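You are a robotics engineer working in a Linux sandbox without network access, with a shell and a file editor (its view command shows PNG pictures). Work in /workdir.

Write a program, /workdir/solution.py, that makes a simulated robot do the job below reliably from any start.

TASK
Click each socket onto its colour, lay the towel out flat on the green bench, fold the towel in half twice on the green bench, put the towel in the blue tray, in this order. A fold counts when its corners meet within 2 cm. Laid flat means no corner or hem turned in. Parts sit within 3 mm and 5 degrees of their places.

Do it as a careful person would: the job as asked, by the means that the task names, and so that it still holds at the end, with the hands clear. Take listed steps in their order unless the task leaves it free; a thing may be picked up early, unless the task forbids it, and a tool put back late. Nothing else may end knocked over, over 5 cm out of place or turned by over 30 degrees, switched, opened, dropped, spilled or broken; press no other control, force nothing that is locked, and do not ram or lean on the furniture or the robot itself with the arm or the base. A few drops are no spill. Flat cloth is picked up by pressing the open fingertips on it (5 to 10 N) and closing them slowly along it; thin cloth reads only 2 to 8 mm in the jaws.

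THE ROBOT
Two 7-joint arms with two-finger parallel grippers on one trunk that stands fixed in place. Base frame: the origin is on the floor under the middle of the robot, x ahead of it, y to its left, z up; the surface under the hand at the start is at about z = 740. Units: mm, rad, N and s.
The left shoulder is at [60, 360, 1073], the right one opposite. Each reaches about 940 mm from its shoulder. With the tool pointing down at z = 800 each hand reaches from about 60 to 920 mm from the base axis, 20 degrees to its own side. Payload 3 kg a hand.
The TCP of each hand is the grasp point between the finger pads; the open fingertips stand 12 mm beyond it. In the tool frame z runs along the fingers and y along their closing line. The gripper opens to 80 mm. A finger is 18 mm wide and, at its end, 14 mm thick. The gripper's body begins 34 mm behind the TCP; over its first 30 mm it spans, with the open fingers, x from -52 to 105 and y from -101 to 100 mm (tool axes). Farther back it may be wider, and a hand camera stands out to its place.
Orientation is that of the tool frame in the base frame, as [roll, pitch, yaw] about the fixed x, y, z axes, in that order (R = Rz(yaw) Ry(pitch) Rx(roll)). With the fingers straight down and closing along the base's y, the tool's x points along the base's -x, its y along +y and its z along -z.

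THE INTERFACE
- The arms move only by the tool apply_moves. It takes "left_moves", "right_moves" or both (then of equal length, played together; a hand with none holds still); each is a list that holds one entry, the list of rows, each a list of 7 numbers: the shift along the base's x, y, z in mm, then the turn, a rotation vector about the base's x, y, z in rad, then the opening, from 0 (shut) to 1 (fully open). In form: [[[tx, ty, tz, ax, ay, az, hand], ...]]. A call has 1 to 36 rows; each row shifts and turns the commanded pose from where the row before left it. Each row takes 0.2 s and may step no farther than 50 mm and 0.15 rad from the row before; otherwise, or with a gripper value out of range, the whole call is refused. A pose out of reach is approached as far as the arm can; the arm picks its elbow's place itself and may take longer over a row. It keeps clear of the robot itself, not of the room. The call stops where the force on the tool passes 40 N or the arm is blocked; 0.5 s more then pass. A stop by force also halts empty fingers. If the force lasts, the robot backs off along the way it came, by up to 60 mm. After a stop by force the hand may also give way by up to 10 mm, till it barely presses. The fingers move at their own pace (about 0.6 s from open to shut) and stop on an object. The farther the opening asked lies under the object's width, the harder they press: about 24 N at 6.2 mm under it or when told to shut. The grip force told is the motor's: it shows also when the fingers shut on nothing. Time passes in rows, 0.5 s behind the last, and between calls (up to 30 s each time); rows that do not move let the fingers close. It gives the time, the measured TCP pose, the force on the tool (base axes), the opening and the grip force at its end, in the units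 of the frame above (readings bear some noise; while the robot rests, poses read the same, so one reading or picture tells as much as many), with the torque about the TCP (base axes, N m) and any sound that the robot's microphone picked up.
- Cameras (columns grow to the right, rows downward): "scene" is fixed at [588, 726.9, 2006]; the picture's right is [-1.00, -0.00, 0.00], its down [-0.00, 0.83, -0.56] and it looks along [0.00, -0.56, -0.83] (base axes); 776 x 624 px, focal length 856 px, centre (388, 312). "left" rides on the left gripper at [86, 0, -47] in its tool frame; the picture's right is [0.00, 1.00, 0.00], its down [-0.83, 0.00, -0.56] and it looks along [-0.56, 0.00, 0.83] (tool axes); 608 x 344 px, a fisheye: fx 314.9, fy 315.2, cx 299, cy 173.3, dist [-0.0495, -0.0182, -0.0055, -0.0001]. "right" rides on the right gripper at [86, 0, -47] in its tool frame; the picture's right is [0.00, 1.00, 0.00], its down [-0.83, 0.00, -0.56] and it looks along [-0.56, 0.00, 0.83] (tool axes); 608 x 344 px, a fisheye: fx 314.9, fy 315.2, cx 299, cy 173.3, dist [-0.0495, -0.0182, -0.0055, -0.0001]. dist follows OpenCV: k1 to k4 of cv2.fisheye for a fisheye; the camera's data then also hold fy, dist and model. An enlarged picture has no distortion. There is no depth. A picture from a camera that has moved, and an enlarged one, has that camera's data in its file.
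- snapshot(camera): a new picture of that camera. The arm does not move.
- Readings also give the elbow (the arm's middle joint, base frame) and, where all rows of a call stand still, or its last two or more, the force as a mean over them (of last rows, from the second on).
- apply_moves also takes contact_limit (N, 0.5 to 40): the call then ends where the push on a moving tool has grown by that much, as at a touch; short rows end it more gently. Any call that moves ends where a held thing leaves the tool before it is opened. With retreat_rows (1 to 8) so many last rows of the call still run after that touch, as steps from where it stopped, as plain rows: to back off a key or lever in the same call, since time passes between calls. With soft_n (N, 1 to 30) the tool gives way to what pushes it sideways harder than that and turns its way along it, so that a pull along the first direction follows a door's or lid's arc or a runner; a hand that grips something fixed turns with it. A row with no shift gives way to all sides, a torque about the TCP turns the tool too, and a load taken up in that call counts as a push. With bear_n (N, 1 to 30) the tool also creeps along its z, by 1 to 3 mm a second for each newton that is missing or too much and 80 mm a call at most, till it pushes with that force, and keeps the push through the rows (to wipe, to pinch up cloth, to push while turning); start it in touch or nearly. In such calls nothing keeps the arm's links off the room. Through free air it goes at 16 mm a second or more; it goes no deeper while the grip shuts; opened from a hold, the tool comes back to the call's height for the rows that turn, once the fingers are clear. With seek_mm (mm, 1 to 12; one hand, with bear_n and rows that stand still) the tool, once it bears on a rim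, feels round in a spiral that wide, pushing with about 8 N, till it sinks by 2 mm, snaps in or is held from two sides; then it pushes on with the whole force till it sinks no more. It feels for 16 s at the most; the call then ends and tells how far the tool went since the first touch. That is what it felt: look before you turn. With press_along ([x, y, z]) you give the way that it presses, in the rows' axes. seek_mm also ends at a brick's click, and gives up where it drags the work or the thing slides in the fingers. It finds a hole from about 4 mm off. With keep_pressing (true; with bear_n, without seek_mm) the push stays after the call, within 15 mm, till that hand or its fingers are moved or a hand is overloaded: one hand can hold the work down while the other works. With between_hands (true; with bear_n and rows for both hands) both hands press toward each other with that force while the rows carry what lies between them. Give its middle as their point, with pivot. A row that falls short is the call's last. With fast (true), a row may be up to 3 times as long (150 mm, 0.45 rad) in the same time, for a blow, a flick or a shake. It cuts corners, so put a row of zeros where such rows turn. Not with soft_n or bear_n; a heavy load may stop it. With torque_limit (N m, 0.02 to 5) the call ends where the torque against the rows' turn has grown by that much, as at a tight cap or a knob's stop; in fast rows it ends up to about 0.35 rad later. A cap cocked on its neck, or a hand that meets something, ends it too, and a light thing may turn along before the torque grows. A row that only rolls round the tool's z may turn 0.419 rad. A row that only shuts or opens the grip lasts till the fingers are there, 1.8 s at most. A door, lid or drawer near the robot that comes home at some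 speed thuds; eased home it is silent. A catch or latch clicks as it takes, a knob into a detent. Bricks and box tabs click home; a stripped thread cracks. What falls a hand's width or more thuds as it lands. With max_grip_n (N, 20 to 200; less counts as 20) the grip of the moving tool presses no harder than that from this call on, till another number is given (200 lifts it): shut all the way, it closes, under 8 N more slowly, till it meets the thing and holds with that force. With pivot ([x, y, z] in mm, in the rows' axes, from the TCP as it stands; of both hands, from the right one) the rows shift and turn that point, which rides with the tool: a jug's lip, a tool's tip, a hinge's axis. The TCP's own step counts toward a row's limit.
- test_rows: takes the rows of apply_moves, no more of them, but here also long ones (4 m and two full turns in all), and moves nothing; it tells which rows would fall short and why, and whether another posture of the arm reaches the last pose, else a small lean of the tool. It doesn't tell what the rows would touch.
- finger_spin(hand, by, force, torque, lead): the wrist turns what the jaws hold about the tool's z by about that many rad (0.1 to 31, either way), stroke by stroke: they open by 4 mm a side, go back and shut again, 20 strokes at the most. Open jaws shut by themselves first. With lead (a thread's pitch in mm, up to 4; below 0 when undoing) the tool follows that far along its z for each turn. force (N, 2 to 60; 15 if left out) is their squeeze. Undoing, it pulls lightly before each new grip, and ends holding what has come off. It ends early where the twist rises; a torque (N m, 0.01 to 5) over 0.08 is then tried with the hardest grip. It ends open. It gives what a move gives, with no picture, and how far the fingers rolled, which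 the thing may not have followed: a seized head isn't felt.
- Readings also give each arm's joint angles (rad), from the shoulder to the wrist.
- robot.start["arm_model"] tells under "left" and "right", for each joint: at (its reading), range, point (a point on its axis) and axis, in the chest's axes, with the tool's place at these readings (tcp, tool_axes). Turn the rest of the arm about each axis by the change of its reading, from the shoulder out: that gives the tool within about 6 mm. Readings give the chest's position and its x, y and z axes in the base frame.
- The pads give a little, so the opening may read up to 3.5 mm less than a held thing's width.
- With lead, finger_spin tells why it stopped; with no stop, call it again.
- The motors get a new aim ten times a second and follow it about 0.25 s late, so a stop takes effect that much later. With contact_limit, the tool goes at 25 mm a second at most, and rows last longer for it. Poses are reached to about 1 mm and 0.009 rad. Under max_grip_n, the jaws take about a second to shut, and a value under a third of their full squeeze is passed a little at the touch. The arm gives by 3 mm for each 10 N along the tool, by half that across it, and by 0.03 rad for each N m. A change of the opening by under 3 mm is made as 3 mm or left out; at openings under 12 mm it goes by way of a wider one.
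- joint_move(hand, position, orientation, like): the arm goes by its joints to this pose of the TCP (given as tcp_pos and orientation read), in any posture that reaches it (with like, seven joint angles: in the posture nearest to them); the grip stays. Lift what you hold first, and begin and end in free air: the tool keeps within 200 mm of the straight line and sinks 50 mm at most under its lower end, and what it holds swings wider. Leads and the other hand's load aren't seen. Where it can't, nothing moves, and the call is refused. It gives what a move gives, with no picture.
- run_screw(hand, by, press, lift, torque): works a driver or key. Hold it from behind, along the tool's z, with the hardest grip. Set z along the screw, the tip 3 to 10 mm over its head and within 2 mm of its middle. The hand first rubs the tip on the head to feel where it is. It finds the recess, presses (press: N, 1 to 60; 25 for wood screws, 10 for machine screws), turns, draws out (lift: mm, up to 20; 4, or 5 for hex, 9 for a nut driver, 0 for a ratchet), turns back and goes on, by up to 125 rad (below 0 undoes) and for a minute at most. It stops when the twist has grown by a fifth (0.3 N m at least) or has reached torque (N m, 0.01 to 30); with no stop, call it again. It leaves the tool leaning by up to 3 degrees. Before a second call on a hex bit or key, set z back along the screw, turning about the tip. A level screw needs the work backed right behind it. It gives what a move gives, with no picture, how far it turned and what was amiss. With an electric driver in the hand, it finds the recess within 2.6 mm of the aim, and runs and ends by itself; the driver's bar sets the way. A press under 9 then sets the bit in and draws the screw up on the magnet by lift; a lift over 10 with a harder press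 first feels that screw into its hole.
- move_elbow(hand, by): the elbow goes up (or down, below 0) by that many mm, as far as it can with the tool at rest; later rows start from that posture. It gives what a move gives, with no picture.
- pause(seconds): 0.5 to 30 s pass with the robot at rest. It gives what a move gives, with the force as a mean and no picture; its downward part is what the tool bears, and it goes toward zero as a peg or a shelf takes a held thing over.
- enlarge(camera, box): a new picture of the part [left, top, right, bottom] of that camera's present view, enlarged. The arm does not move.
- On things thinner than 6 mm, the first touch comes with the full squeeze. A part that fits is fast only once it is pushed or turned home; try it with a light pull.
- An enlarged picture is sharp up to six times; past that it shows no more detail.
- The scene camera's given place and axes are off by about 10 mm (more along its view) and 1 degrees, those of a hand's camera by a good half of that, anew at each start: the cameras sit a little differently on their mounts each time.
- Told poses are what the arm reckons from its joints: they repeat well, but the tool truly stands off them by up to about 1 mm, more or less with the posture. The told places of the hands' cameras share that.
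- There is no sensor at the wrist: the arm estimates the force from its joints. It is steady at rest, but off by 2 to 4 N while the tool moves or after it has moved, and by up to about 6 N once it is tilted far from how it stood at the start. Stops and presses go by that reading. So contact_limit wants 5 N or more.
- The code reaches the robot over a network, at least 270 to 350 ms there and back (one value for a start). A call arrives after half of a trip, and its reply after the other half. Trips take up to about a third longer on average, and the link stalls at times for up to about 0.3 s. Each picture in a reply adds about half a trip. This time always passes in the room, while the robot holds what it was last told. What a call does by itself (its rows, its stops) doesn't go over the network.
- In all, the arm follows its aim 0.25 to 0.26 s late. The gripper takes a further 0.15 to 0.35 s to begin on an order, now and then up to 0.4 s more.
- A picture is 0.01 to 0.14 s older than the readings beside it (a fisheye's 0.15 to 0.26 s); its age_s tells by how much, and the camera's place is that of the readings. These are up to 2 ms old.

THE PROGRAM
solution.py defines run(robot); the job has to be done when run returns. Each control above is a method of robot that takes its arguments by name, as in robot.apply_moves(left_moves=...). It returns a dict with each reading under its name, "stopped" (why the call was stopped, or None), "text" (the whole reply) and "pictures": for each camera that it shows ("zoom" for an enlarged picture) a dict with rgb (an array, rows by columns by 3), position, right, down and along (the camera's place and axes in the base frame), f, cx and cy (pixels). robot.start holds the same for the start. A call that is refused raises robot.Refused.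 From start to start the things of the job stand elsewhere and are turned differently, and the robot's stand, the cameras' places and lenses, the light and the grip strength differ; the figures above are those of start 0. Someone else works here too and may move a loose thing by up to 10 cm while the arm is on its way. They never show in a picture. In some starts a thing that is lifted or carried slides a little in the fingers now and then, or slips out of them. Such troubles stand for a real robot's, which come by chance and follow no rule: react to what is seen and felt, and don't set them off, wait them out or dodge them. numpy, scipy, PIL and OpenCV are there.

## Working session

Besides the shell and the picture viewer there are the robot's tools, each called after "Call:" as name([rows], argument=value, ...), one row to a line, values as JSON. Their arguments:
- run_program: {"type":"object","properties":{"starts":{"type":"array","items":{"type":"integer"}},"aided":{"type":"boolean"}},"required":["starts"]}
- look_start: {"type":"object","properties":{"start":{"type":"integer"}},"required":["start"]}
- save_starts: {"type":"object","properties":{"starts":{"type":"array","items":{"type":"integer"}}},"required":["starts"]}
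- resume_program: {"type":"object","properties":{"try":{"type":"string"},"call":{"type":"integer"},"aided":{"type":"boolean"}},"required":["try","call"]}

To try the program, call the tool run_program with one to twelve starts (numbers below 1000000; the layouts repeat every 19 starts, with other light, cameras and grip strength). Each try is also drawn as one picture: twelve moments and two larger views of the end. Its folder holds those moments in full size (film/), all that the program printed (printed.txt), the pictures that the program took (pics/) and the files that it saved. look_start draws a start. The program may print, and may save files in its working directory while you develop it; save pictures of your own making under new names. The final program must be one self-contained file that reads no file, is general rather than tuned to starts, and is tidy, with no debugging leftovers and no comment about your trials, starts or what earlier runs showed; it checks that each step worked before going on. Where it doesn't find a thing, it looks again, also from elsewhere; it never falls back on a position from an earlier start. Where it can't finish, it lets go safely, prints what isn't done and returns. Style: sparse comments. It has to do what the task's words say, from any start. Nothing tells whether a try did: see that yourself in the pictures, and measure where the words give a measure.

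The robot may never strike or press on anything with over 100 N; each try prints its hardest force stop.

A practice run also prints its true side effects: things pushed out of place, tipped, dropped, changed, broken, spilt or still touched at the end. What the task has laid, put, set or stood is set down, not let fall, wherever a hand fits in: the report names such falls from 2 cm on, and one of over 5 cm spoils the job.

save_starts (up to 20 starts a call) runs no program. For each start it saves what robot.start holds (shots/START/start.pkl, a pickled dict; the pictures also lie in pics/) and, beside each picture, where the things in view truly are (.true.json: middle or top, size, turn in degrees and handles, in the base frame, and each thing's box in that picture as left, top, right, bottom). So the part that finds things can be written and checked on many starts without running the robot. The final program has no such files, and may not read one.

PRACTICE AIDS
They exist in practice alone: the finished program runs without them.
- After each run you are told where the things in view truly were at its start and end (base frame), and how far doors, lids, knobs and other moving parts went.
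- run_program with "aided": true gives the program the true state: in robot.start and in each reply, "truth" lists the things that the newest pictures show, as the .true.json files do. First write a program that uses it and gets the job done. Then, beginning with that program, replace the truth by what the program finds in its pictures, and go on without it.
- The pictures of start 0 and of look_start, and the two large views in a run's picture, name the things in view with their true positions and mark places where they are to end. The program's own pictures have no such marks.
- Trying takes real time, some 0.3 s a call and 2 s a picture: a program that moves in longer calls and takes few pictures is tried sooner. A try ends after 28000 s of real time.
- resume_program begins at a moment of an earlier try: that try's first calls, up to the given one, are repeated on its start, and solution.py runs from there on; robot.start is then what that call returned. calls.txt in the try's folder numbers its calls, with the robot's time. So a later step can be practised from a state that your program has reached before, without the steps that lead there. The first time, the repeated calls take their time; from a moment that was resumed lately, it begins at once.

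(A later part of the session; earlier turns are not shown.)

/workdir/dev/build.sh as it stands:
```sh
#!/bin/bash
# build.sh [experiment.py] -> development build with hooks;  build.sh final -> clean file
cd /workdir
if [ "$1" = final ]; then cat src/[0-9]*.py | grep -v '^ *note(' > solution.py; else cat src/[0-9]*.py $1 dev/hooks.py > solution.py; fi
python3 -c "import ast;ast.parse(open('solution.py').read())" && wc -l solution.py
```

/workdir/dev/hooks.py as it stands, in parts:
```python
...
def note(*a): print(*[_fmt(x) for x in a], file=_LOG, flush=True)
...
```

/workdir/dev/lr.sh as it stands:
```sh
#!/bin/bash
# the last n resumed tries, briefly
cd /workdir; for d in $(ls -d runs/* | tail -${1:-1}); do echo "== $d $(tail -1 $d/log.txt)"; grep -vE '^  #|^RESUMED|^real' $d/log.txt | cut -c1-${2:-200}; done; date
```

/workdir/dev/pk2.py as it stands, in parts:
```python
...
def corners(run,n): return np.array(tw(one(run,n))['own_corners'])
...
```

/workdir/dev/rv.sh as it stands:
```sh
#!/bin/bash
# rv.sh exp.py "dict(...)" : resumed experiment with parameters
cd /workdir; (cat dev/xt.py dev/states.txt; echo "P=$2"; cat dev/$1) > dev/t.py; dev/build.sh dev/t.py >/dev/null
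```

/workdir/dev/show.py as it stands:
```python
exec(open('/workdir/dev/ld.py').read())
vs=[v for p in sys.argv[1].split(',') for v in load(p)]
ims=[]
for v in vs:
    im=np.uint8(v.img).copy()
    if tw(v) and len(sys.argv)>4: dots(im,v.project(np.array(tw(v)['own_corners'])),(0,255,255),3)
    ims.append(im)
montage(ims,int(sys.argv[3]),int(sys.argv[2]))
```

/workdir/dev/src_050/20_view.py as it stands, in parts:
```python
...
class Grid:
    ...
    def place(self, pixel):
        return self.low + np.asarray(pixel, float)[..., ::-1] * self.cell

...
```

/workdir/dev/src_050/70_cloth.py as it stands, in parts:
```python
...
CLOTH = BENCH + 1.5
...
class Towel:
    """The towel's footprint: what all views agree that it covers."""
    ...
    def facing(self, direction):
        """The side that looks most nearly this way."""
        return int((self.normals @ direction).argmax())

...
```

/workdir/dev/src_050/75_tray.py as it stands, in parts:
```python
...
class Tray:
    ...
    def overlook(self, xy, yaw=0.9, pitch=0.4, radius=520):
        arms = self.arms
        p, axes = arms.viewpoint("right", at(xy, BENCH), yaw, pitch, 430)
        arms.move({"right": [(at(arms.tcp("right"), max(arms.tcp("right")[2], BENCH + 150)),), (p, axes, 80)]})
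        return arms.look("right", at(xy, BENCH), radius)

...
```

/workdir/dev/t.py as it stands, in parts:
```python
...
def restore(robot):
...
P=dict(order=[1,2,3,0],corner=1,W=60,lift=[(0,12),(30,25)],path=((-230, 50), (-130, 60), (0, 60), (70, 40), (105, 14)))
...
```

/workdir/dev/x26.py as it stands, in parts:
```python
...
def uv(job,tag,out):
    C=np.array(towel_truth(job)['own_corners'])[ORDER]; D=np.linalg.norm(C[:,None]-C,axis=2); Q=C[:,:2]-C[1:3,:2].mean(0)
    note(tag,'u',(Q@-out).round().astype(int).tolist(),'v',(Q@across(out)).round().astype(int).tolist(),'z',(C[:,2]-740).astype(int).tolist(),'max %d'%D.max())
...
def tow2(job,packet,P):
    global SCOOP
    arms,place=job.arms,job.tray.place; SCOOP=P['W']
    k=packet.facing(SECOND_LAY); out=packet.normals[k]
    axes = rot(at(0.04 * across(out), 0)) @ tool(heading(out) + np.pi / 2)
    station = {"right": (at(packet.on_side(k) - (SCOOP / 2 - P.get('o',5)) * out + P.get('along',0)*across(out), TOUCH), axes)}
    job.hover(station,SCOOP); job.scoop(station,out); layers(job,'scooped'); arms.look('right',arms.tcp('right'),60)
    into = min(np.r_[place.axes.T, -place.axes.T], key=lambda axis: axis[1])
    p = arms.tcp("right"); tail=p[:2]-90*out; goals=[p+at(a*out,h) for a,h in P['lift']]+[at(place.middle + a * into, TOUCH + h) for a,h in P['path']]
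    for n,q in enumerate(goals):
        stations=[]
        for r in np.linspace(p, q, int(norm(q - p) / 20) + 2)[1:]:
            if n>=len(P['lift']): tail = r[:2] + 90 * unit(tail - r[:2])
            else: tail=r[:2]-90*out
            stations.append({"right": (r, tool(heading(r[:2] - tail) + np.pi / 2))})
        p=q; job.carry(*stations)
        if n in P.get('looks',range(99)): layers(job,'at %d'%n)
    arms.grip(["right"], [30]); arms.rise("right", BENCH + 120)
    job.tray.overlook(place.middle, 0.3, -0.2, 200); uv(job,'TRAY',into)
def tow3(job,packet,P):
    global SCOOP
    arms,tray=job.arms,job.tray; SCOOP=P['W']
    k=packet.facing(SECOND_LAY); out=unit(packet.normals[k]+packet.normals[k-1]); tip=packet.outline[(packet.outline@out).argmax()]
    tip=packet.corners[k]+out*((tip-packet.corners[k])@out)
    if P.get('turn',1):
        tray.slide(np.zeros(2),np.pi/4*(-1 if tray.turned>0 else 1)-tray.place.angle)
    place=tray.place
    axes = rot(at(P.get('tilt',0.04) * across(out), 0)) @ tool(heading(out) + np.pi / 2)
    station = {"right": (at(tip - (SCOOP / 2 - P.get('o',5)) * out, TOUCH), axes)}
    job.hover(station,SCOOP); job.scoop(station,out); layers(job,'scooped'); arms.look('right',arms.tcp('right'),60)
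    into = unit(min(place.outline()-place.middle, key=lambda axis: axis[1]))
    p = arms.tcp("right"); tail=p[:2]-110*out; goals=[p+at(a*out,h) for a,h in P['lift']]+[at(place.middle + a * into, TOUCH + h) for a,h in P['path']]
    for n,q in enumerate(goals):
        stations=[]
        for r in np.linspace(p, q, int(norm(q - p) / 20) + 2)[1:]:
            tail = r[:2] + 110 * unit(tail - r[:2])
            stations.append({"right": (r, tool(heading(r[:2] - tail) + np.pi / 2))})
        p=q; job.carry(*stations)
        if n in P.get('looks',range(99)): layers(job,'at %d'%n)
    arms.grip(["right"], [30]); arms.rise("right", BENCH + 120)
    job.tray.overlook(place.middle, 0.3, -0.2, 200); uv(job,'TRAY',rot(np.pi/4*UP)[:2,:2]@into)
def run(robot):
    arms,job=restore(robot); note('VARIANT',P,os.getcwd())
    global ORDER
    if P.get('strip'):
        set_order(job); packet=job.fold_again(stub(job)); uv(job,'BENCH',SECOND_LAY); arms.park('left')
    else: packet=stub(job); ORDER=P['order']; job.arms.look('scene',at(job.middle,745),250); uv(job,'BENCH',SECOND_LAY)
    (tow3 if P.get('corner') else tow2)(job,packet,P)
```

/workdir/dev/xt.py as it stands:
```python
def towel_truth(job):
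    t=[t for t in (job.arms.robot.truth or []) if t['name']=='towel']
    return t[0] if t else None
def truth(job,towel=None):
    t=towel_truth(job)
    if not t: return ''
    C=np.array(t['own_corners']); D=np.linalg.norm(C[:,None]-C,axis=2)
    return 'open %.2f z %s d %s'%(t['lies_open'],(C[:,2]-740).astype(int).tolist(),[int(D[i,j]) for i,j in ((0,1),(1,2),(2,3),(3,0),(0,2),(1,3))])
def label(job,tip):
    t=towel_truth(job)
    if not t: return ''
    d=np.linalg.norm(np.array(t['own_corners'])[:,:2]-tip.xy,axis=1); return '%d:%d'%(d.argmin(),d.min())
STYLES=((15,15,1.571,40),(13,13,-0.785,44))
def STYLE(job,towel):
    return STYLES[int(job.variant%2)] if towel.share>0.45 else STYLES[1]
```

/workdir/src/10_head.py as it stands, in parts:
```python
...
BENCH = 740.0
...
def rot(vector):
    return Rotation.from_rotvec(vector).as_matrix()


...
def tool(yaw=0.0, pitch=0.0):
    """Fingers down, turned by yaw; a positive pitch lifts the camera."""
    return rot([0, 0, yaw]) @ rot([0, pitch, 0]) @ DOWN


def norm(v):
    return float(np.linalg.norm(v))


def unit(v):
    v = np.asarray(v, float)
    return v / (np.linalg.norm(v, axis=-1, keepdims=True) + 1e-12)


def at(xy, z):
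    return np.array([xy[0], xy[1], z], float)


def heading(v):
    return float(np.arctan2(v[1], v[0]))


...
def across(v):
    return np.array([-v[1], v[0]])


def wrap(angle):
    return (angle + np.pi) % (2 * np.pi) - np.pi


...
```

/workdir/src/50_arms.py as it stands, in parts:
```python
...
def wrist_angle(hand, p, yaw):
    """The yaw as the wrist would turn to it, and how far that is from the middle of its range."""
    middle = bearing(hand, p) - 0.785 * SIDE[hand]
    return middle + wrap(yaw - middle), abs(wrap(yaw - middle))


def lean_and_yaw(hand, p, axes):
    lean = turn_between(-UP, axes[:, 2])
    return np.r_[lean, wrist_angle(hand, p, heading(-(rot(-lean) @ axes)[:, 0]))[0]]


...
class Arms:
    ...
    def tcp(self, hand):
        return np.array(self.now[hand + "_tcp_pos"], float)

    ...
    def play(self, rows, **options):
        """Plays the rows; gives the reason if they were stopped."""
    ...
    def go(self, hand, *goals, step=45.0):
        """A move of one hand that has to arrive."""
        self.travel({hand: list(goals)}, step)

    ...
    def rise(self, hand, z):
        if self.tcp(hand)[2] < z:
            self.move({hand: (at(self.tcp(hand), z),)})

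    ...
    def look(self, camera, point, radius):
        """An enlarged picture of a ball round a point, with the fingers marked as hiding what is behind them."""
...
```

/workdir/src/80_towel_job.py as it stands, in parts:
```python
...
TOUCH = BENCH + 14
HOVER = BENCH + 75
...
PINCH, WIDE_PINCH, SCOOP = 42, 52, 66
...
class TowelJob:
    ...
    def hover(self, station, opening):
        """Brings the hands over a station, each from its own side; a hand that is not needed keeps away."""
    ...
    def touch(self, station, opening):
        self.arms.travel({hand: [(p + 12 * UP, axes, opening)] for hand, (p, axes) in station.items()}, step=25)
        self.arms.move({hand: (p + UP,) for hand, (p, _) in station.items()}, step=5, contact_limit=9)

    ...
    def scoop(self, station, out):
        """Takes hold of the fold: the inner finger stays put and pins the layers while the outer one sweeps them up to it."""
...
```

```bash
cd /workdir; dev/lr.sh; R=$(ls runs | tail -1); python3 dev/show.py "$R/v*" 400 4
```

```text
== runs/060_start408 real time 126.67
VARIANT {'order': [1, 2, 3, 0], 'corner': 1, 'W': 60, 'lift': [(0, 12), (30, 25)], 'path': ((-230, 50), (-130, 60), (0, 60), (70, 40), (105, 14))} /workdir/runs/060_start408
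BENCH u (-7 1 -1 -10) v (5 1 -1 3) z (5 5 1 1) max 12
wall 2.80
tray [560.0,-519.0] -45.00 0.88
straightened right [1.07,-0.02,-1.29,2.03,-0.39,1.32,-0.98] [0.5,-0.01,-0.72,2.03,-0.38,1.31,-0.99] 5.66
spine 3.80 60 v003_scoop open 0.23 z [1, 5, 5, 1] d [6, 8, 4, 10, 12, 8]
scooped v004_layers L4-L3 0 L1-L2 -2 L3-L2 1 max 12 z (5 5 1 1) w 3.80
at 0 v006_layers L4-L3 0 L1-L2 -2 L3-L2 1 max 12 z (5 5 1 1) w 3.50
at 1 v007_layers L4-L3 0 L1-L2 -2 L3-L2 -2 max 12 z (5 5 1 1) w 3.50
at 2 v008_layers L4-L3 -1 L1-L2 -1 L3-L2 -1 max 11 z (5 5 1 1) w 3.50
at 3 v009_layers L4-L3 -1 L1-L2 -2 L3-L2 -5 max 14 z (5 5 1 1) w 3.50
at 4 v010_layers L4-L3 1 L1-L2 2 L3-L2 -6 max 21 z (44 44 45 35) w 3.50
at 5 v011_layers L4-L3 -1 L1-L2 0 L3-L2 -9 max 20 z (11 10 5 5) w 3.50
at 6 v012_layers L4-L3 -1 L1-L2 0 L3-L2 -10 max 20 z (11 10 5 5) w 3.50
TRAY u (-6 -1 1 -5) v (-2 -6 6 13) z (11 10 5 5) max 20
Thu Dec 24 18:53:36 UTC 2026
```

View /workdir/dev/v.png

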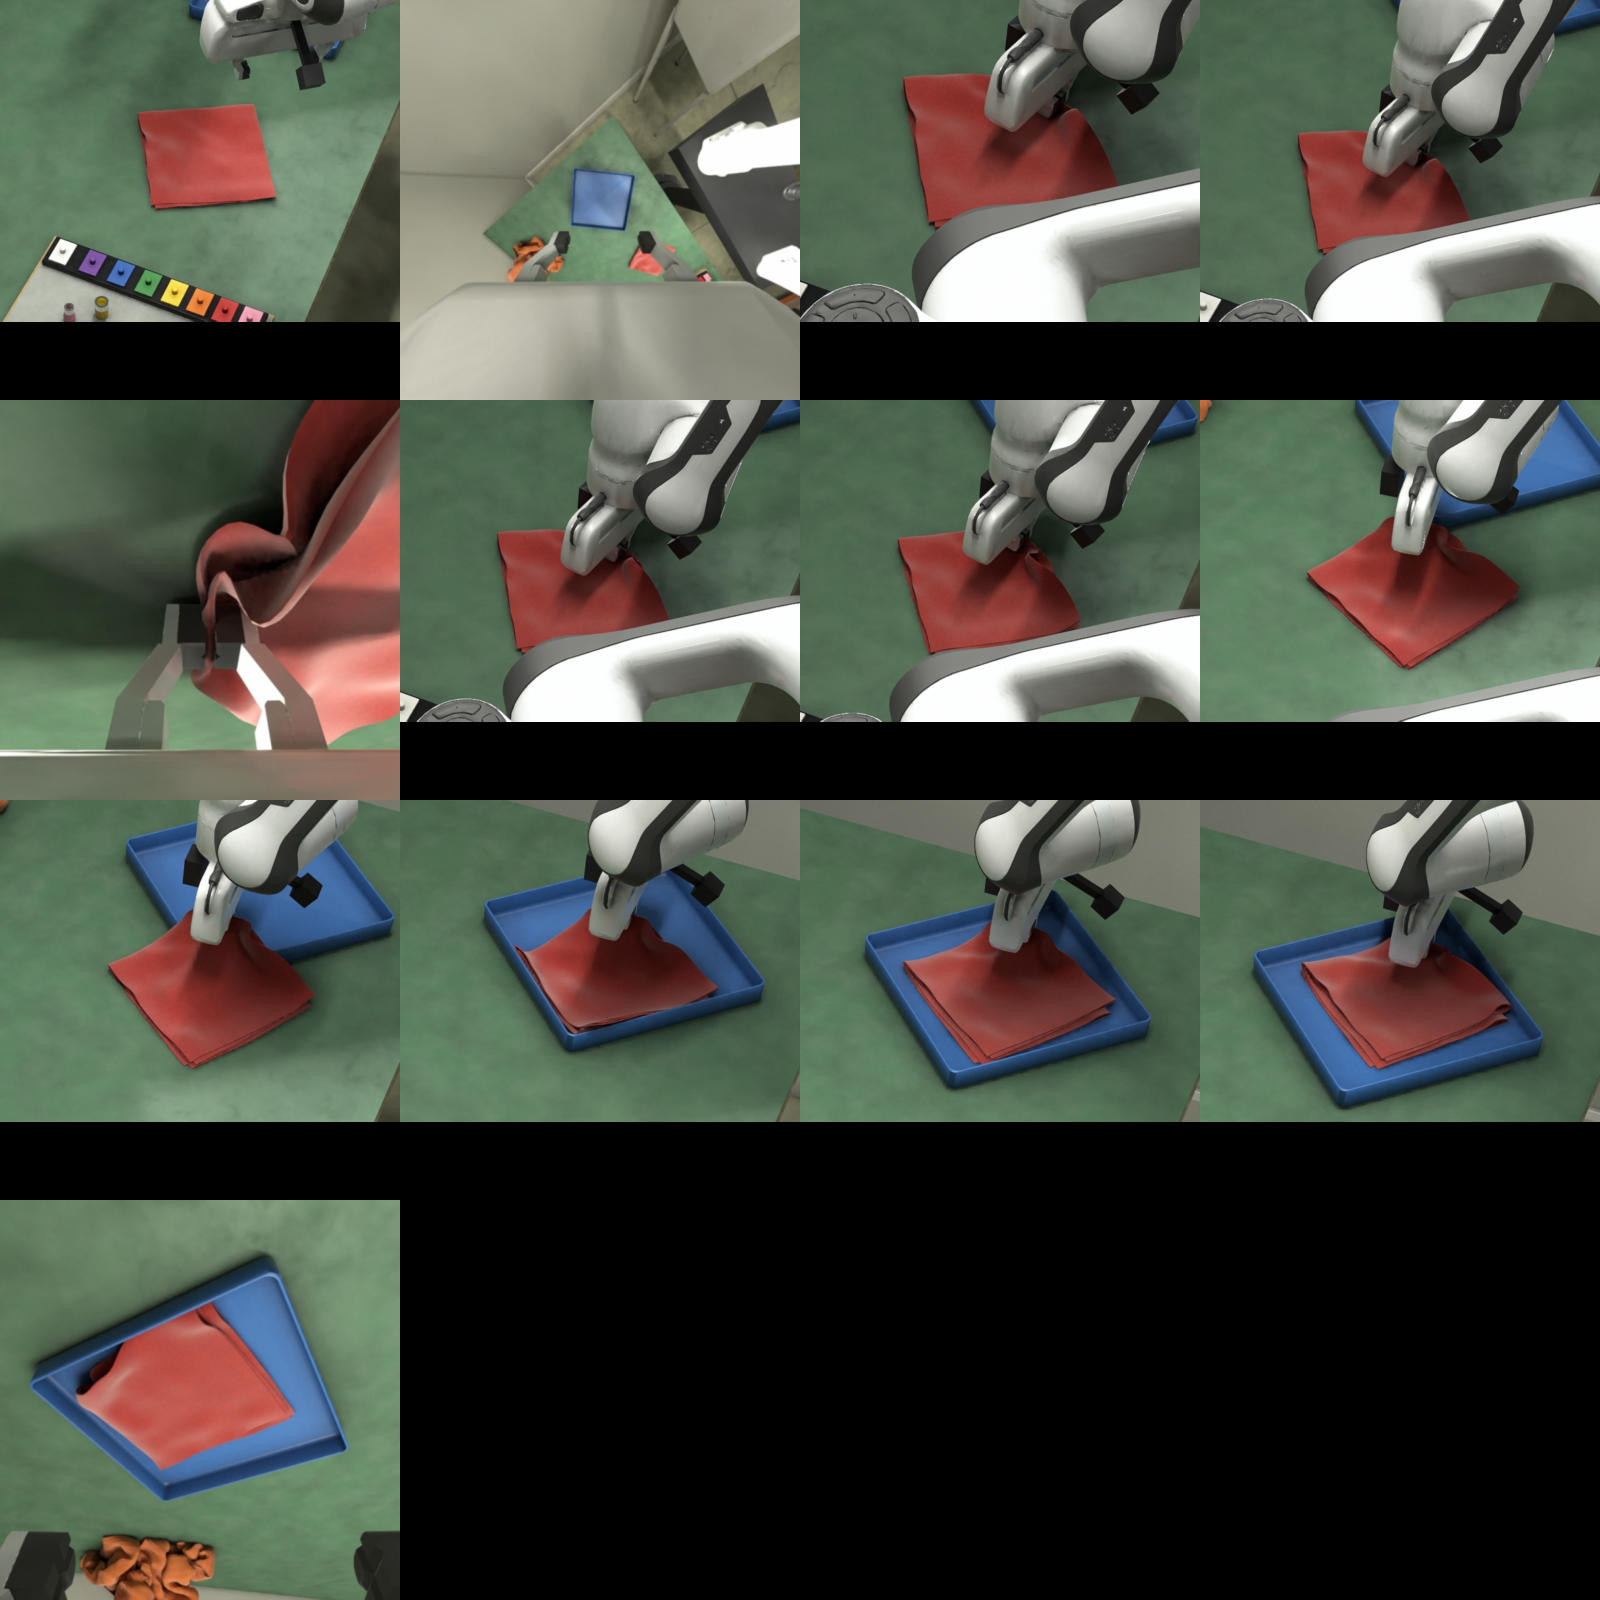

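```bash
cd /workdir; cat > dev/x27.py <<'E'
def tuck(job,packet,k,z,P):
    arms=job.arms; back,side=packet.normals[(k+2)%4],packet.normals[(k+1)%4]; W=P['W']
    xy=packet.corners[(k+2)%4]-P['in']*side-(P['pin']+W/2)*back
    poses=[(at(xy,z),rot(at(P['tilt']*across(back),0))@tool(heading(back)+t)) for t in (np.pi/2,-np.pi/2)]
    pose=min(poses,key=lambda q:wrist_angle('right',q[0],lean_and_yaw('right',*q)[3])[1])
    arms.go('right',(at(arms.tcp('right'),BENCH+130),),(at(xy,HOVER+20),pose[1],W))
    job.touch({'right':pose},W)
    gaps=np.r_[[W]*3,np.linspace(W,W-P['pull'],6)[1:],[W-P['pull']]*2]
    creep=np.r_[0,0,-np.diff(gaps)[:-1]]/2
    arms.play({"right": [[*c * back, 0, 0, 0, 0, gap / 80] for c, gap in zip(creep, gaps)]}, bear_n=P['N'])
    arms.look('right',arms.tcp('right'),60)
    arms.rise('right',BENCH+100)
def run(robot):
    arms,job=restore(robot); note('VARIANT',P)
    global ORDER
    ORDER=[1,2,3,0]; place=job.tray.place
    packet = Towel([job.tray.overlook(place.middle, yaw, -0.2, 240) for yaw in (0.3, 2.4)], place.middle, z=CLOTH + 5)
    k=packet.facing([0,-1]); uv(job,'BEFORE',packet.normals[k])
    for _ in range(P['n']):
        tuck(job,packet,k,TOUCH+6,P); arms.look('scene',at(packet.corners[(k+2)%4],745),100); uv(job,'AFTER',packet.normals[k])
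E
sed -i 's/^def run(robot):/def run26(robot):/' dev/x26.py; echo "run=run26" >> dev/x26.py
cat dev/x26.py dev/x27.py > dev/x28.py; dev/rv.sh x28.py "{'W':52,'in':24,'pin':8,'tilt':0.03,'pull':18,'N':6,'n':2}"
```

```text
(no output)
```

Call:
resume_program(try="058_start408", call=181, aided=true)

```text
start 408: the program ran to its end; ended at 445 s after 21 calls; force stops 0; side effects: towel tray was pushed out of place; picture: runs/061_start408/film.png
truly, at the start (base frame, mm): socket rail middle [515.0, 162.0, 763.0], turned -90.0 degrees; banded socket middle [601.0, 255.0, 768.0], turned -66.0 degrees; banded socket middle [554.0, 277.0, 768.0], turned -36.0 degrees; banded socket middle [400.0, 320.0, 756.0], turned -65.0 degrees; banded socket middle [564.0, 229.0, 768.0], turned 78.0 degrees; banded socket middle [351.0, 224.0, 768.0], turned -71.0 degrees; banded socket middle [345.0, 343.0, 752.0], turned 11.0 degrees; banded socket middle [349.0, 269.0, 768.0], turned -40.0 degrees; banded socket middle [439.0, 229.0, 768.0], turned 147.0 degrees; towel middle [526.0, -78.0, 761.0], its own corners [[551.0, -105.0, 741.0], [603.0, -1.0, 745.0], [491.0, -9.0, 741.0], [490.0, -201.0, 741.0]], 22% lying open; green bench top [720.0, -110.0, 740.0], turned -90.0 degrees; towel tray top [498.0, -428.0, 744.0], turned -95.0 degrees; socket board middle [515.0, 220.0, 746.0], turned -90.0 degrees; blue tray middle [498.0, -428.0, 755.0], turned -95.0 degrees
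truly, at the end (base frame, mm): socket rail middle [515.0, 162.0, 763.0], turned -90.0 degrees; banded socket middle [601.0, 255.0, 768.0], turned -66.0 degrees; banded socket middle [554.0, 277.0, 768.0], turned -36.0 degrees; banded socket middle [400.0, 320.0, 756.0], turned -65.0 degrees; banded socket middle [564.0, 229.0, 768.0], turned 78.0 degrees; banded socket middle [351.0, 224.0, 768.0], turned -71.0 degrees; banded socket middle [345.0, 343.0, 752.0], turned 11.0 degrees; banded socket middle [349.0, 269.0, 768.0], turned -40.0 degrees; banded socket middle [439.0, 229.0, 768.0], turned 147.0 degrees; towel middle [570.0, -488.0, 748.0], its own corners [[651.0, -398.0, 745.0], [655.0, -407.0, 749.0], [647.0, -393.0, 752.0], [647.0, -393.0, 745.0]], 26% lying open; green bench top [720.0, -110.0, 740.0], turned -90.0 degrees; towel tray top [560.0, -519.0, 744.0], turned -90.0 degrees; blue tray middle [560.0, -519.0, 755.0], turned -90.0 degrees; orange t-shirt middle [1017.0, -483.0, 786.0], its own corners (two of the hem, then the upper outer ends) [[918.0, -440.0, 742.0], [950.0, -459.0, 741.0], [920.0, -523.0, 770.0], [920.0, -509.0, 744.0]], the middle of its top edge [1075.0, -505.0, 819.0], 12% lying open
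```

```bash
cd /workdir; dev/lr.sh; R=$(ls runs | tail -1); grep bear runs/$R/log.txt; python3 dev/show.py "$R/v*" 500 3
```

```text
== runs/061_start408 real time 118.40
VARIANT {'W': 52, 'in': 24, 'pin': 8, 'tilt': 0.03, 'pull': 18, 'N': 6, 'n': 2}
BEFORE u (-19 0 0 0) v (5 0 0 2) z (9 11 7 5) max 19
AFTER u (-18 1 -1 -5) v (8 0 0 5) z (9 11 5 5) max 20
AFTER u (-14 0 0 -5) v (8 0 0 4) z (9 12 5 5) max 16
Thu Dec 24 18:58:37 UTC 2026
  #8 t=432 10 {'bear_n': 6} (r [633.1,-435.9,760.7] (1 0 4) 32.90 1)  
  #15 t=443 10 {'bear_n': 6} (r [633.3,-437.3,762.1] (1 -2 6) 33.20 2)  
```

View /workdir/dev/v.png

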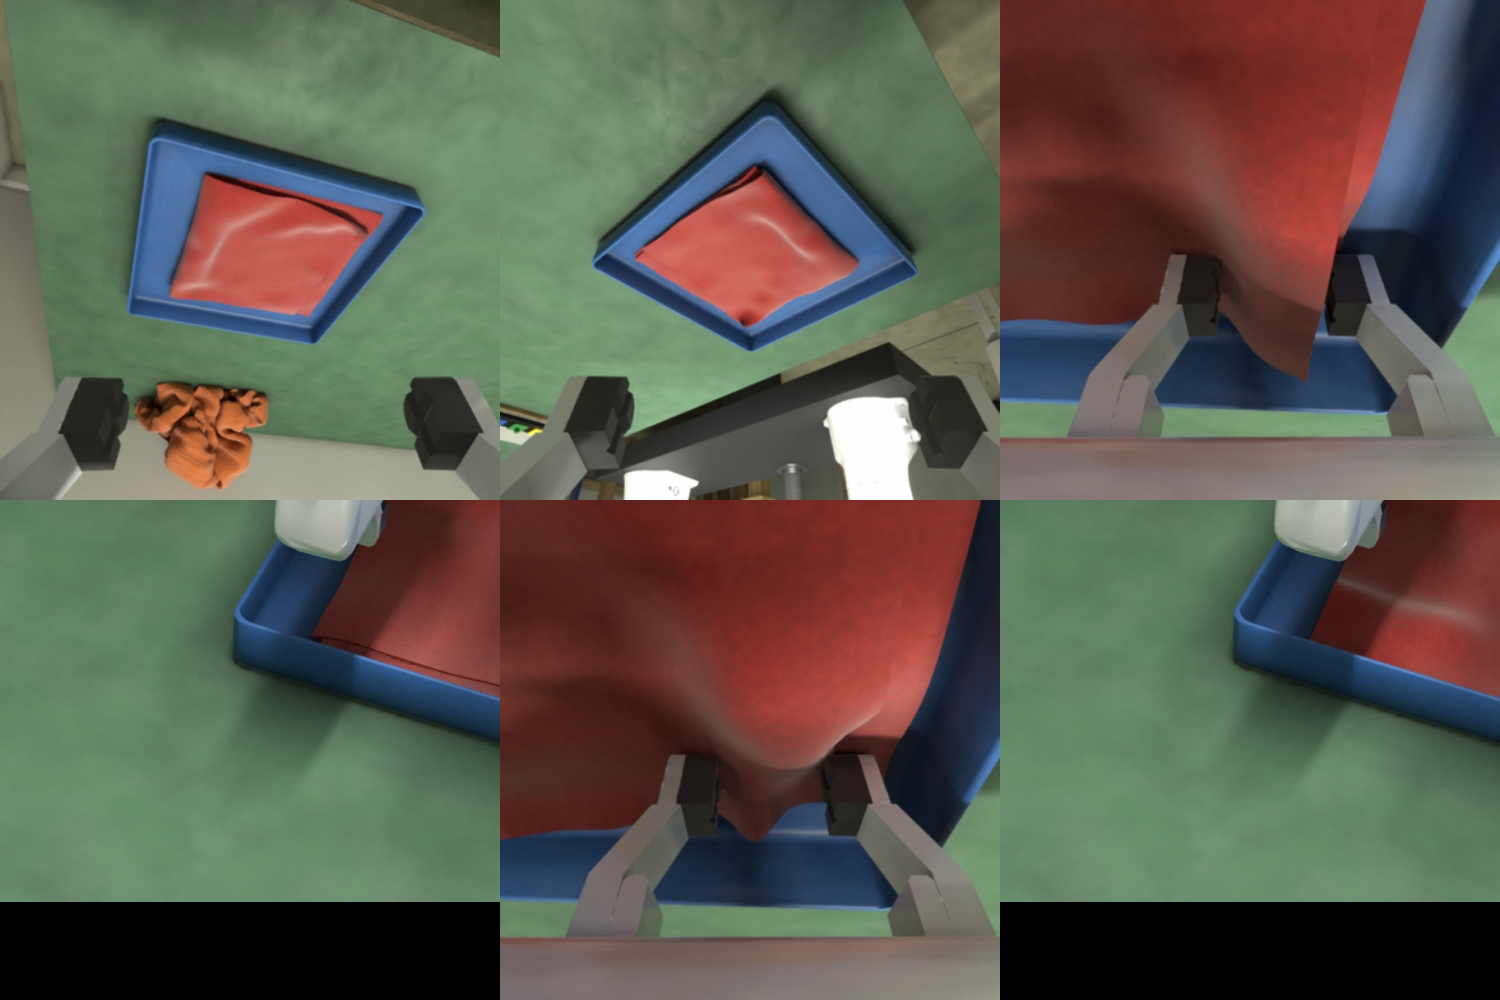

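```bash
cd /workdir; python3 - <<'E'
s=open('/workdir/dev/x26.py').read()
s=s.replace('''    axes = rot(at(P.get('tilt',0.04) * across(out), 0)) @ tool(heading(out) + np.pi / 2)
    station = {"right": (at(tip - (SCOOP / 2 - P.get('o',5)) * out, TOUCH), axes)}
    job.hover(station,SCOOP); job.scoop(station,out); layers''','''    diag=out
    if 'side' in P:
        out=packet.normals[k]; tip=packet.corners[k]-P['side']*packet.normals[k-1]
    axes = rot(at(P.get('tilt',0.04) * across(out), 0)) @ tool(heading(out) + np.pi / 2)
    station = {"right": (at(tip - (SCOOP / 2 - P.get('o',5)) * out, TOUCH), axes)}
    job.hover(station,SCOOP); job.scoop(station,out); skew=wrap(heading(out)-heading(diag)); out=diag; layers''')
s=s.replace('''            tail = r[:2] + 110 * unit(tail - r[:2])
            stations.append({"right": (r, tool(heading(r[:2] - tail) + np.pi / 2))})''','''            tail = r[:2] + 110 * unit(tail - r[:2])
            stations.append({"right": (r, tool(heading(r[:2] - tail) + np.pi / 2+skew))})''')
open('/workdir/dev/x26.py','w').write(s)
E
dev/rv.sh x26.py "dict(order=[1,2,3,0],corner=1,side=20,W=54,lift=[(0,12),(30,25)],path=((-230, 60), (-130, 80), (0, 80), (70, 50), (105, 14)))"
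```

```text
(no output)
```

Call:
resume_program(try="058_start408", call=154, aided=true)

```text
start 408: the program ran to its end; ended at 432 s after 38 calls; force stops 0; side effects: towel tray was pushed out of place; picture: runs/062_start408/film.png
truly, at the start (base frame, mm): socket rail middle [515.0, 162.0, 763.0], turned -90.0 degrees; banded socket middle [601.0, 255.0, 768.0], turned -66.0 degrees; banded socket middle [554.0, 277.0, 768.0], turned -36.0 degrees; banded socket middle [400.0, 320.0, 756.0], turned -65.0 degrees; banded socket middle [564.0, 229.0, 768.0], turned 78.0 degrees; banded socket middle [351.0, 224.0, 768.0], turned -71.0 degrees; banded socket middle [345.0, 343.0, 752.0], turned 11.0 degrees; banded socket middle [349.0, 269.0, 768.0], turned -40.0 degrees; banded socket middle [439.0, 229.0, 768.0], turned 147.0 degrees; towel middle [526.0, -78.0, 761.0], its own corners [[551.0, -105.0, 741.0], [603.0, -1.0, 745.0], [491.0, -9.0, 741.0], [490.0, -201.0, 741.0]], 22% lying open; green bench top [720.0, -110.0, 740.0], turned -90.0 degrees; towel tray top [498.0, -428.0, 744.0], turned -95.0 degrees; socket board middle [515.0, 220.0, 746.0], turned -90.0 degrees; blue tray middle [498.0, -428.0, 755.0], turned -95.0 degrees
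truly, at the end (base frame, mm): socket rail middle [515.0, 162.0, 763.0], turned -90.0 degrees; banded socket middle [601.0, 255.0, 768.0], turned -66.0 degrees; banded socket middle [554.0, 277.0, 768.0], turned -36.0 degrees; banded socket middle [400.0, 320.0, 756.0], turned -65.0 degrees; banded socket middle [564.0, 229.0, 768.0], turned 78.0 degrees; banded socket middle [351.0, 224.0, 768.0], turned -71.0 degrees; banded socket middle [345.0, 343.0, 752.0], turned 11.0 degrees; banded socket middle [349.0, 269.0, 768.0], turned -40.0 degrees; banded socket middle [439.0, 229.0, 768.0], turned 147.0 degrees; towel middle [565.0, -532.0, 749.0], its own corners [[570.0, -399.0, 745.0], [570.0, -419.0, 751.0], [556.0, -408.0, 751.0], [562.0, -399.0, 746.0]], 27% lying open; green bench top [720.0, -110.0, 740.0], turned -90.0 degrees; towel tray top [561.0, -520.0, 744.0], turned -135.0 degrees; blue tray middle [561.0, -520.0, 755.0], turned -135.0 degrees
```

```bash
cd /workdir; dev/lr.sh; R=$(ls runs | tail -1); python3 dev/show.py "$R/v00[3579]*,$R/v01[023]*" 400 4
```

```text
== runs/062_start408 real time 93.31
VARIANT {'order': [1, 2, 3, 0], 'corner': 1, 'side': 20, 'W': 54, 'lift': [(0, 12), (30, 25)], 'path': ((-230, 60), (-130, 80), (0, 80), (70, 50), (105, 14))} /workdir/runs/062_start408
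BENCH u (-7 1 -1 -10) v (5 1 -1 3) z (5 5 1 1) max 12
wall 2.80
tray [563.0,-519.0] -45.00 0.88
straightened right [1.07,-0.01,-1.29,2.03,-0.38,1.32,-0.98] [0.62,-0.01,-0.84,2.03,-0.38,1.32,-0.99] 7.16
spine 8.40 54 v003_scoop open 0.23 z [1, 5, 4, 1] d [4, 9, 3, 10, 11, 10]
scooped v004_layers L4-L3 -4 L1-L2 -2 L3-L2 0 max 11 z (5 4 1 1) w 8.40
at 0 v006_layers L4-L3 -4 L1-L2 -1 L3-L2 0 max 11 z (5 4 1 1) w 8.00
at 1 v007_layers L4-L3 -4 L1-L2 -1 L3-L2 -4 max 15 z (6 5 1 1) w 8.00
at 2 v008_layers L4-L3 -4 L1-L2 -2 L3-L2 -6 max 15 z (6 5 1 1) w 8.00
at 3 v009_layers L4-L3 -5 L1-L2 -1 L3-L2 -6 max 15 z (6 5 1 1) w 8.00
at 4 v010_layers L4-L3 -9 L1-L2 -1 L3-L2 -5 max 19 z (39 37 40 44) w 8.00
at 5 v011_layers L4-L3 -10 L1-L2 0 L3-L2 -8 max 20 z (11 10 6 5) w 8.00
at 6 v012_layers L4-L3 -10 L1-L2 1 L3-L2 -9 max 21 z (11 10 6 5) w 8.00
TRAY u (-19 -1 1 -5) v (-3 -5 5 11) z (11 11 6 5) max 22
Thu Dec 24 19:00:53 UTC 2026
```

View /workdir/dev/v.png

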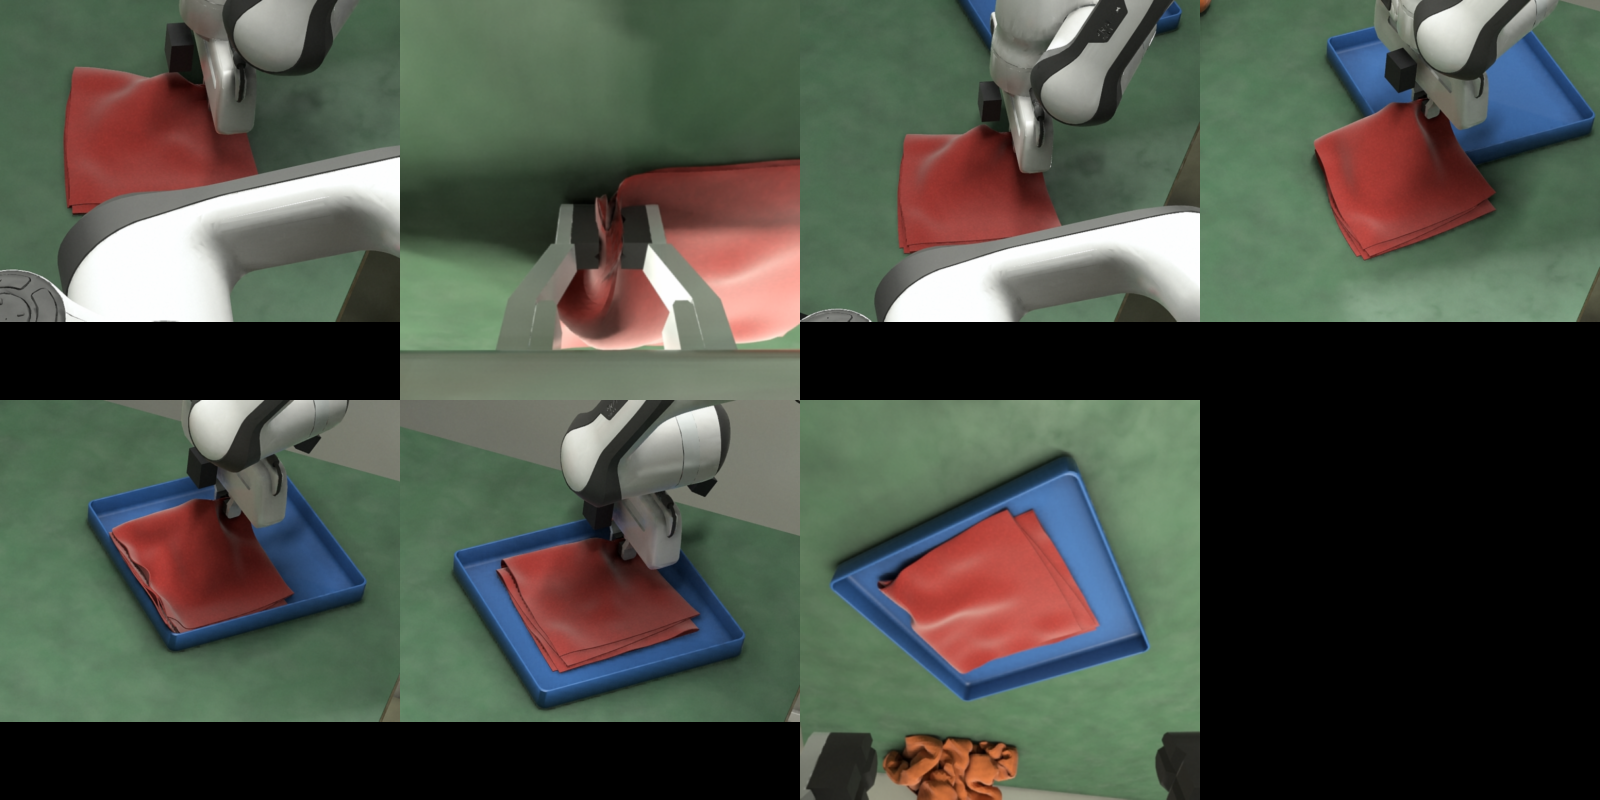

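```bash
cd /workdir; python3 - <<'E'
s=open('/workdir/dev/x26.py').read()
s=s.replace('''            if n>=len(P['lift']): tail = r[:2] + 90 * unit(tail - r[:2])''','''            if n>=len(P['lift']): tail = r[:2] + 90 * unit(tail - r[:2]) if not P.get('hang') else r[:2]-90*unit(into if n>len(P['lift']) else out+(into-out)*norm(r-p)/norm(q-p))''')
open('/workdir/dev/x26.py','w').write(s)
E
dev/rv.sh x26.py "dict(order=[1,2,3,0],hang=1,W=56,lift=[(0,12),(-10,70),(-50,140),(-70,200)],path=((-190, 190), (-150, 160), (-100, 135), (-60, 105), (-25,70),(10,40),(50, 14)),looks=(1,3,5,7,9))"
```

```text
(no output)
```

Call:
resume_program(try="058_start408", call=154, aided=true)

```text
start 408: the program ran to its end; ended at 414 s after 31 calls; force stops 0; side effects: towel tray was pushed out of place; picture: runs/063_start408/film.png
truly, at the start (base frame, mm): socket rail middle [515.0, 162.0, 763.0], turned -90.0 degrees; banded socket middle [601.0, 255.0, 768.0], turned -66.0 degrees; banded socket middle [554.0, 277.0, 768.0], turned -36.0 degrees; banded socket middle [400.0, 320.0, 756.0], turned -65.0 degrees; banded socket middle [564.0, 229.0, 768.0], turned 78.0 degrees; banded socket middle [351.0, 224.0, 768.0], turned -71.0 degrees; banded socket middle [345.0, 343.0, 752.0], turned 11.0 degrees; banded socket middle [349.0, 269.0, 768.0], turned -40.0 degrees; banded socket middle [439.0, 229.0, 768.0], turned 147.0 degrees; towel middle [526.0, -78.0, 761.0], its own corners [[551.0, -105.0, 741.0], [603.0, -1.0, 745.0], [491.0, -9.0, 741.0], [490.0, -201.0, 741.0]], 22% lying open; green bench top [720.0, -110.0, 740.0], turned -90.0 degrees; towel tray top [498.0, -428.0, 744.0], turned -95.0 degrees; socket board middle [515.0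, 220.0, 746.0], turned -90.0 degrees; blue tray middle [498.0, -428.0, 755.0], turned -95.0 degrees
truly, at the end (base frame, mm): socket rail middle [515.0, 162.0, 763.0], turned -90.0 degrees; banded socket middle [601.0, 255.0, 768.0], turned -66.0 degrees; banded socket middle [554.0, 277.0, 768.0], turned -36.0 degrees; banded socket middle [400.0, 320.0, 756.0], turned -65.0 degrees; banded socket middle [564.0, 229.0, 768.0], turned 78.0 degrees; banded socket middle [351.0, 224.0, 768.0], turned -71.0 degrees; banded socket middle [345.0, 343.0, 752.0], turned 11.0 degrees; banded socket middle [349.0, 269.0, 768.0], turned -40.0 degrees; banded socket middle [439.0, 229.0, 768.0], turned 147.0 degrees; towel middle [562.0, -510.0, 750.0], its own corners [[617.0, -417.0, 745.0], [649.0, -435.0, 749.0], [649.0, -418.0, 750.0], [649.0, -419.0, 745.0]], 26% lying open; green bench top [720.0, -110.0, 740.0], turned -90.0 degrees; towel tray top [560.0, -519.0, 744.0], turned -90.0 degrees; blue tray middle [560.0, -519.0, 755.0], turned -90.0 degrees
```

```bash
cd /workdir; dev/lr.sh; R=$(ls runs | tail -1); python3 dev/show.py "$R/v00[3-9]*,$R/v01*" 400 4
```

```text
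== runs/063_start408 real time 85.02
VARIANT {'order': [1, 2, 3, 0], 'hang': 1, 'W': 56, 'lift': [(0, 12), (-10, 70), (-50, 140), (-70, 200)], 'path': ((-190, 190), (-150, 160), (-100, 135), (-60, 105), (-25, 70), (10, 40), (50, 14)), 'l
BENCH u (-7 1 -1 -10) v (5 1 -1 3) z (5 5 1 1) max 12
spine 14.70 56 v002_scoop open 0.23 z [1, 5, 6, 1] d [4, 9, 5, 9, 11, 9]
scooped v003_layers L4-L3 -3 L1-L2 -4 L3-L2 0 max 11 z (5 6 1 1) w 14.70
at 1 v005_layers L4-L3 -9 L1-L2 -4 L3-L2 -1 max 15 z (5 6 1 1) w 12.90
at 3 v006_layers L4-L3 -13 L1-L2 8 L3-L2 2 max 76 z (72 53 45 38) w 12.90
at 5 v007_layers L4-L3 -14 L1-L2 2 L3-L2 2 max 53 z (28 9 2 1) w 12.90
at 7 v008_layers L4-L3 -14 L1-L2 -1 L3-L2 28 max 42 z (14 1 1 2) w 12.90
at 9 v009_layers L4-L3 -9 L1-L2 -15 L3-L2 0 max 36 z (11 18 14 15) w 12.90
TRAY u (-16 0 0 2) v (0 0 0 -32) z (9 10 5 5) max 36
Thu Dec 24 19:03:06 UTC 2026
```

View /workdir/dev/v.png

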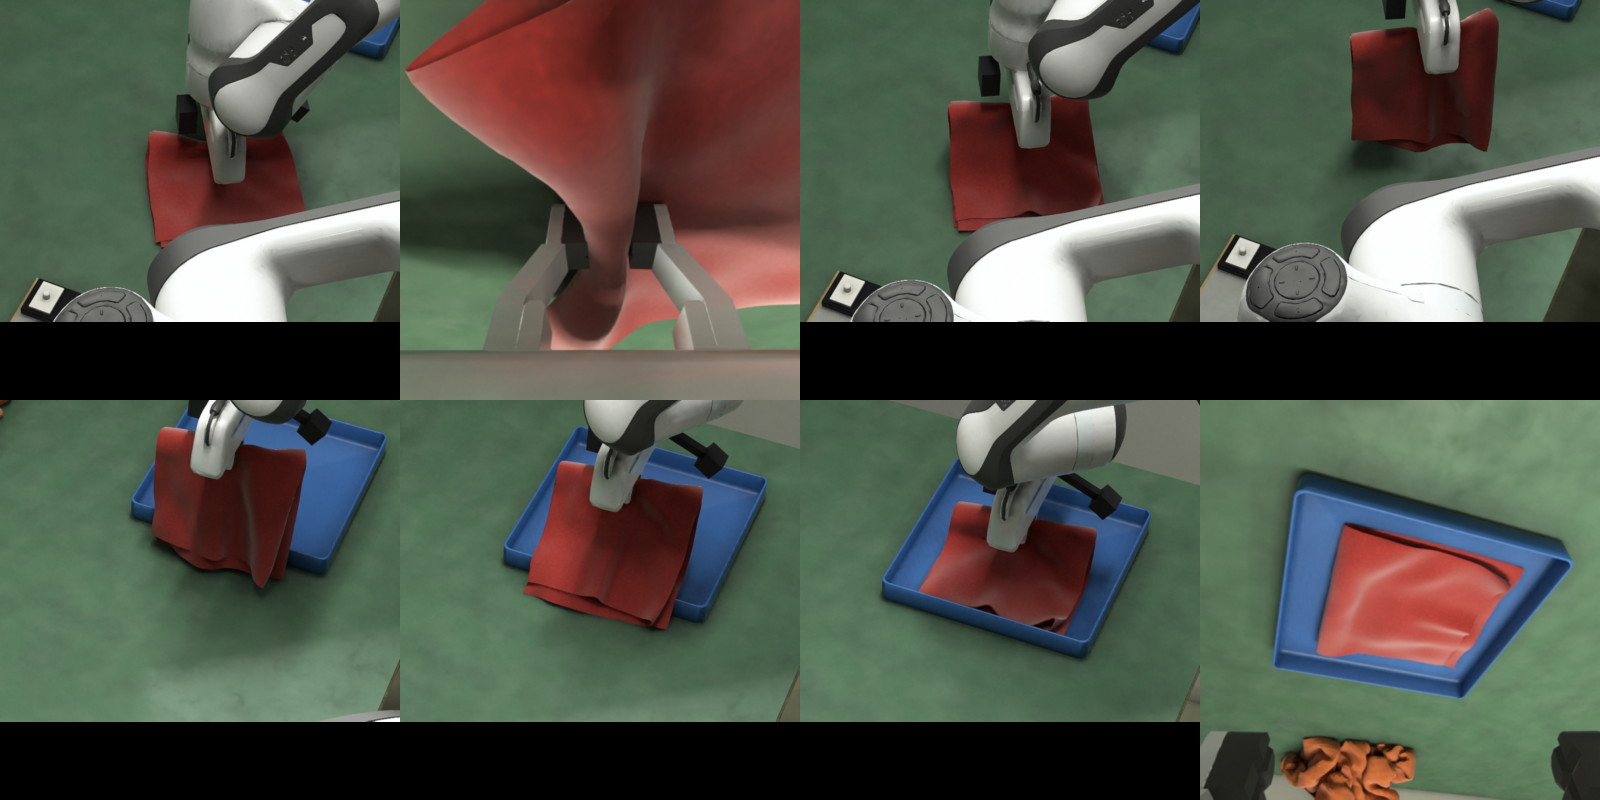

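```bash
cd /workdir; dev/rv.sh x26.py "dict(order=[1,2,3,0],W=38,lift=[(0,8),(40,12)],path=((-240, 14), (-160, 42), (-90, 42), (20, 30), (58, 12)),looks=(1,3,4,5))"
```

```text
(no output)
```

Call:
resume_program(try="058_start408", call=154, aided=true)

```text
start 408: the program ran to its end; ended at 409 s after 26 calls; force stops 0; side effects: towel tray was pushed out of place; picture: runs/064_start408/film.png
truly, at the start (base frame, mm): socket rail middle [515.0, 162.0, 763.0], turned -90.0 degrees; banded socket middle [601.0, 255.0, 768.0], turned -66.0 degrees; banded socket middle [554.0, 277.0, 768.0], turned -36.0 degrees; banded socket middle [400.0, 320.0, 756.0], turned -65.0 degrees; banded socket middle [564.0, 229.0, 768.0], turned 78.0 degrees; banded socket middle [351.0, 224.0, 768.0], turned -71.0 degrees; banded socket middle [345.0, 343.0, 752.0], turned 11.0 degrees; banded socket middle [349.0, 269.0, 768.0], turned -40.0 degrees; banded socket middle [439.0, 229.0, 768.0], turned 147.0 degrees; towel middle [526.0, -78.0, 761.0], its own corners [[551.0, -105.0, 741.0], [603.0, -1.0, 745.0], [491.0, -9.0, 741.0], [490.0, -201.0, 741.0]], 22% lying open; green bench top [720.0, -110.0, 740.0], turned -90.0 degrees; towel tray top [498.0, -428.0, 744.0], turned -95.0 degrees; socket board middle [515.0, 220.0, 746.0], turned -90.0 degrees; blue tray middle [498.0, -428.0, 755.0], turned -95.0 degrees
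truly, at the end (base frame, mm): socket rail middle [515.0, 162.0, 763.0], turned -90.0 degrees; banded socket middle [601.0, 255.0, 768.0], turned -66.0 degrees; banded socket middle [554.0, 277.0, 768.0], turned -36.0 degrees; banded socket middle [400.0, 320.0, 756.0], turned -65.0 degrees; banded socket middle [564.0, 229.0, 768.0], turned 78.0 degrees; banded socket middle [351.0, 224.0, 768.0], turned -71.0 degrees; banded socket middle [345.0, 343.0, 752.0], turned 11.0 degrees; banded socket middle [349.0, 269.0, 768.0], turned -40.0 degrees; banded socket middle [439.0, 229.0, 768.0], turned 147.0 degrees; towel middle [556.0, -506.0, 748.0], its own corners [[634.0, -403.0, 745.0], [643.0, -423.0, 748.0], [633.0, -404.0, 751.0], [631.0, -404.0, 747.0]], 26% lying open; green bench top [720.0, -110.0, 740.0], turned -90.0 degrees; towel tray top [560.0, -519.0, 744.0], turned -90.0 degrees; blue tray middle [560.0, -519.0, 755.0], turned -90.0 degrees
```

```bash
cd /workdir; dev/lr.sh; R=$(ls runs | tail -1); python3 dev/show.py "$R/v00[3-9]*,$R/v01*" 400 4
```

```text
== runs/064_start408 real time 73.95
VARIANT {'order': [1, 2, 3, 0], 'W': 38, 'lift': [(0, 8), (40, 12)], 'path': ((-240, 14), (-160, 42), (-90, 42), (20, 30), (58, 12)), 'looks': (1, 3, 4, 5)} /workdir/runs/064_start408
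BENCH u (-7 1 -1 -10) v (5 1 -1 3) z (5 5 1 1) max 12
spine 14.00 38 v002_scoop open 0.25 z [1, 5, 5, 1] d [5, 8, 4, 8, 11, 8]
scooped v003_layers L4-L3 -2 L1-L2 -4 L3-L2 1 max 11 z (5 5 1 1) w 14.00
at 1 v005_layers L4-L3 -11 L1-L2 -5 L3-L2 1 max 16 z (5 6 1 1) w 3.10
at 3 v006_layers L4-L3 -10 L1-L2 -4 L3-L2 0 max 16 z (5 6 1 1) w 3.10
at 4 v007_layers L4-L3 -11 L1-L2 -4 L3-L2 0 max 18 z (5 6 1 1) w 3.10
at 5 v008_layers L4-L3 5 L1-L2 1 L3-L2 0 max 20 z (18 36 34 32) w 3.10
TRAY u (-19 0 0 1) v (11 1 -1 2) z (8 11 7 5) max 22
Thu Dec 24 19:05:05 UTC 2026
```

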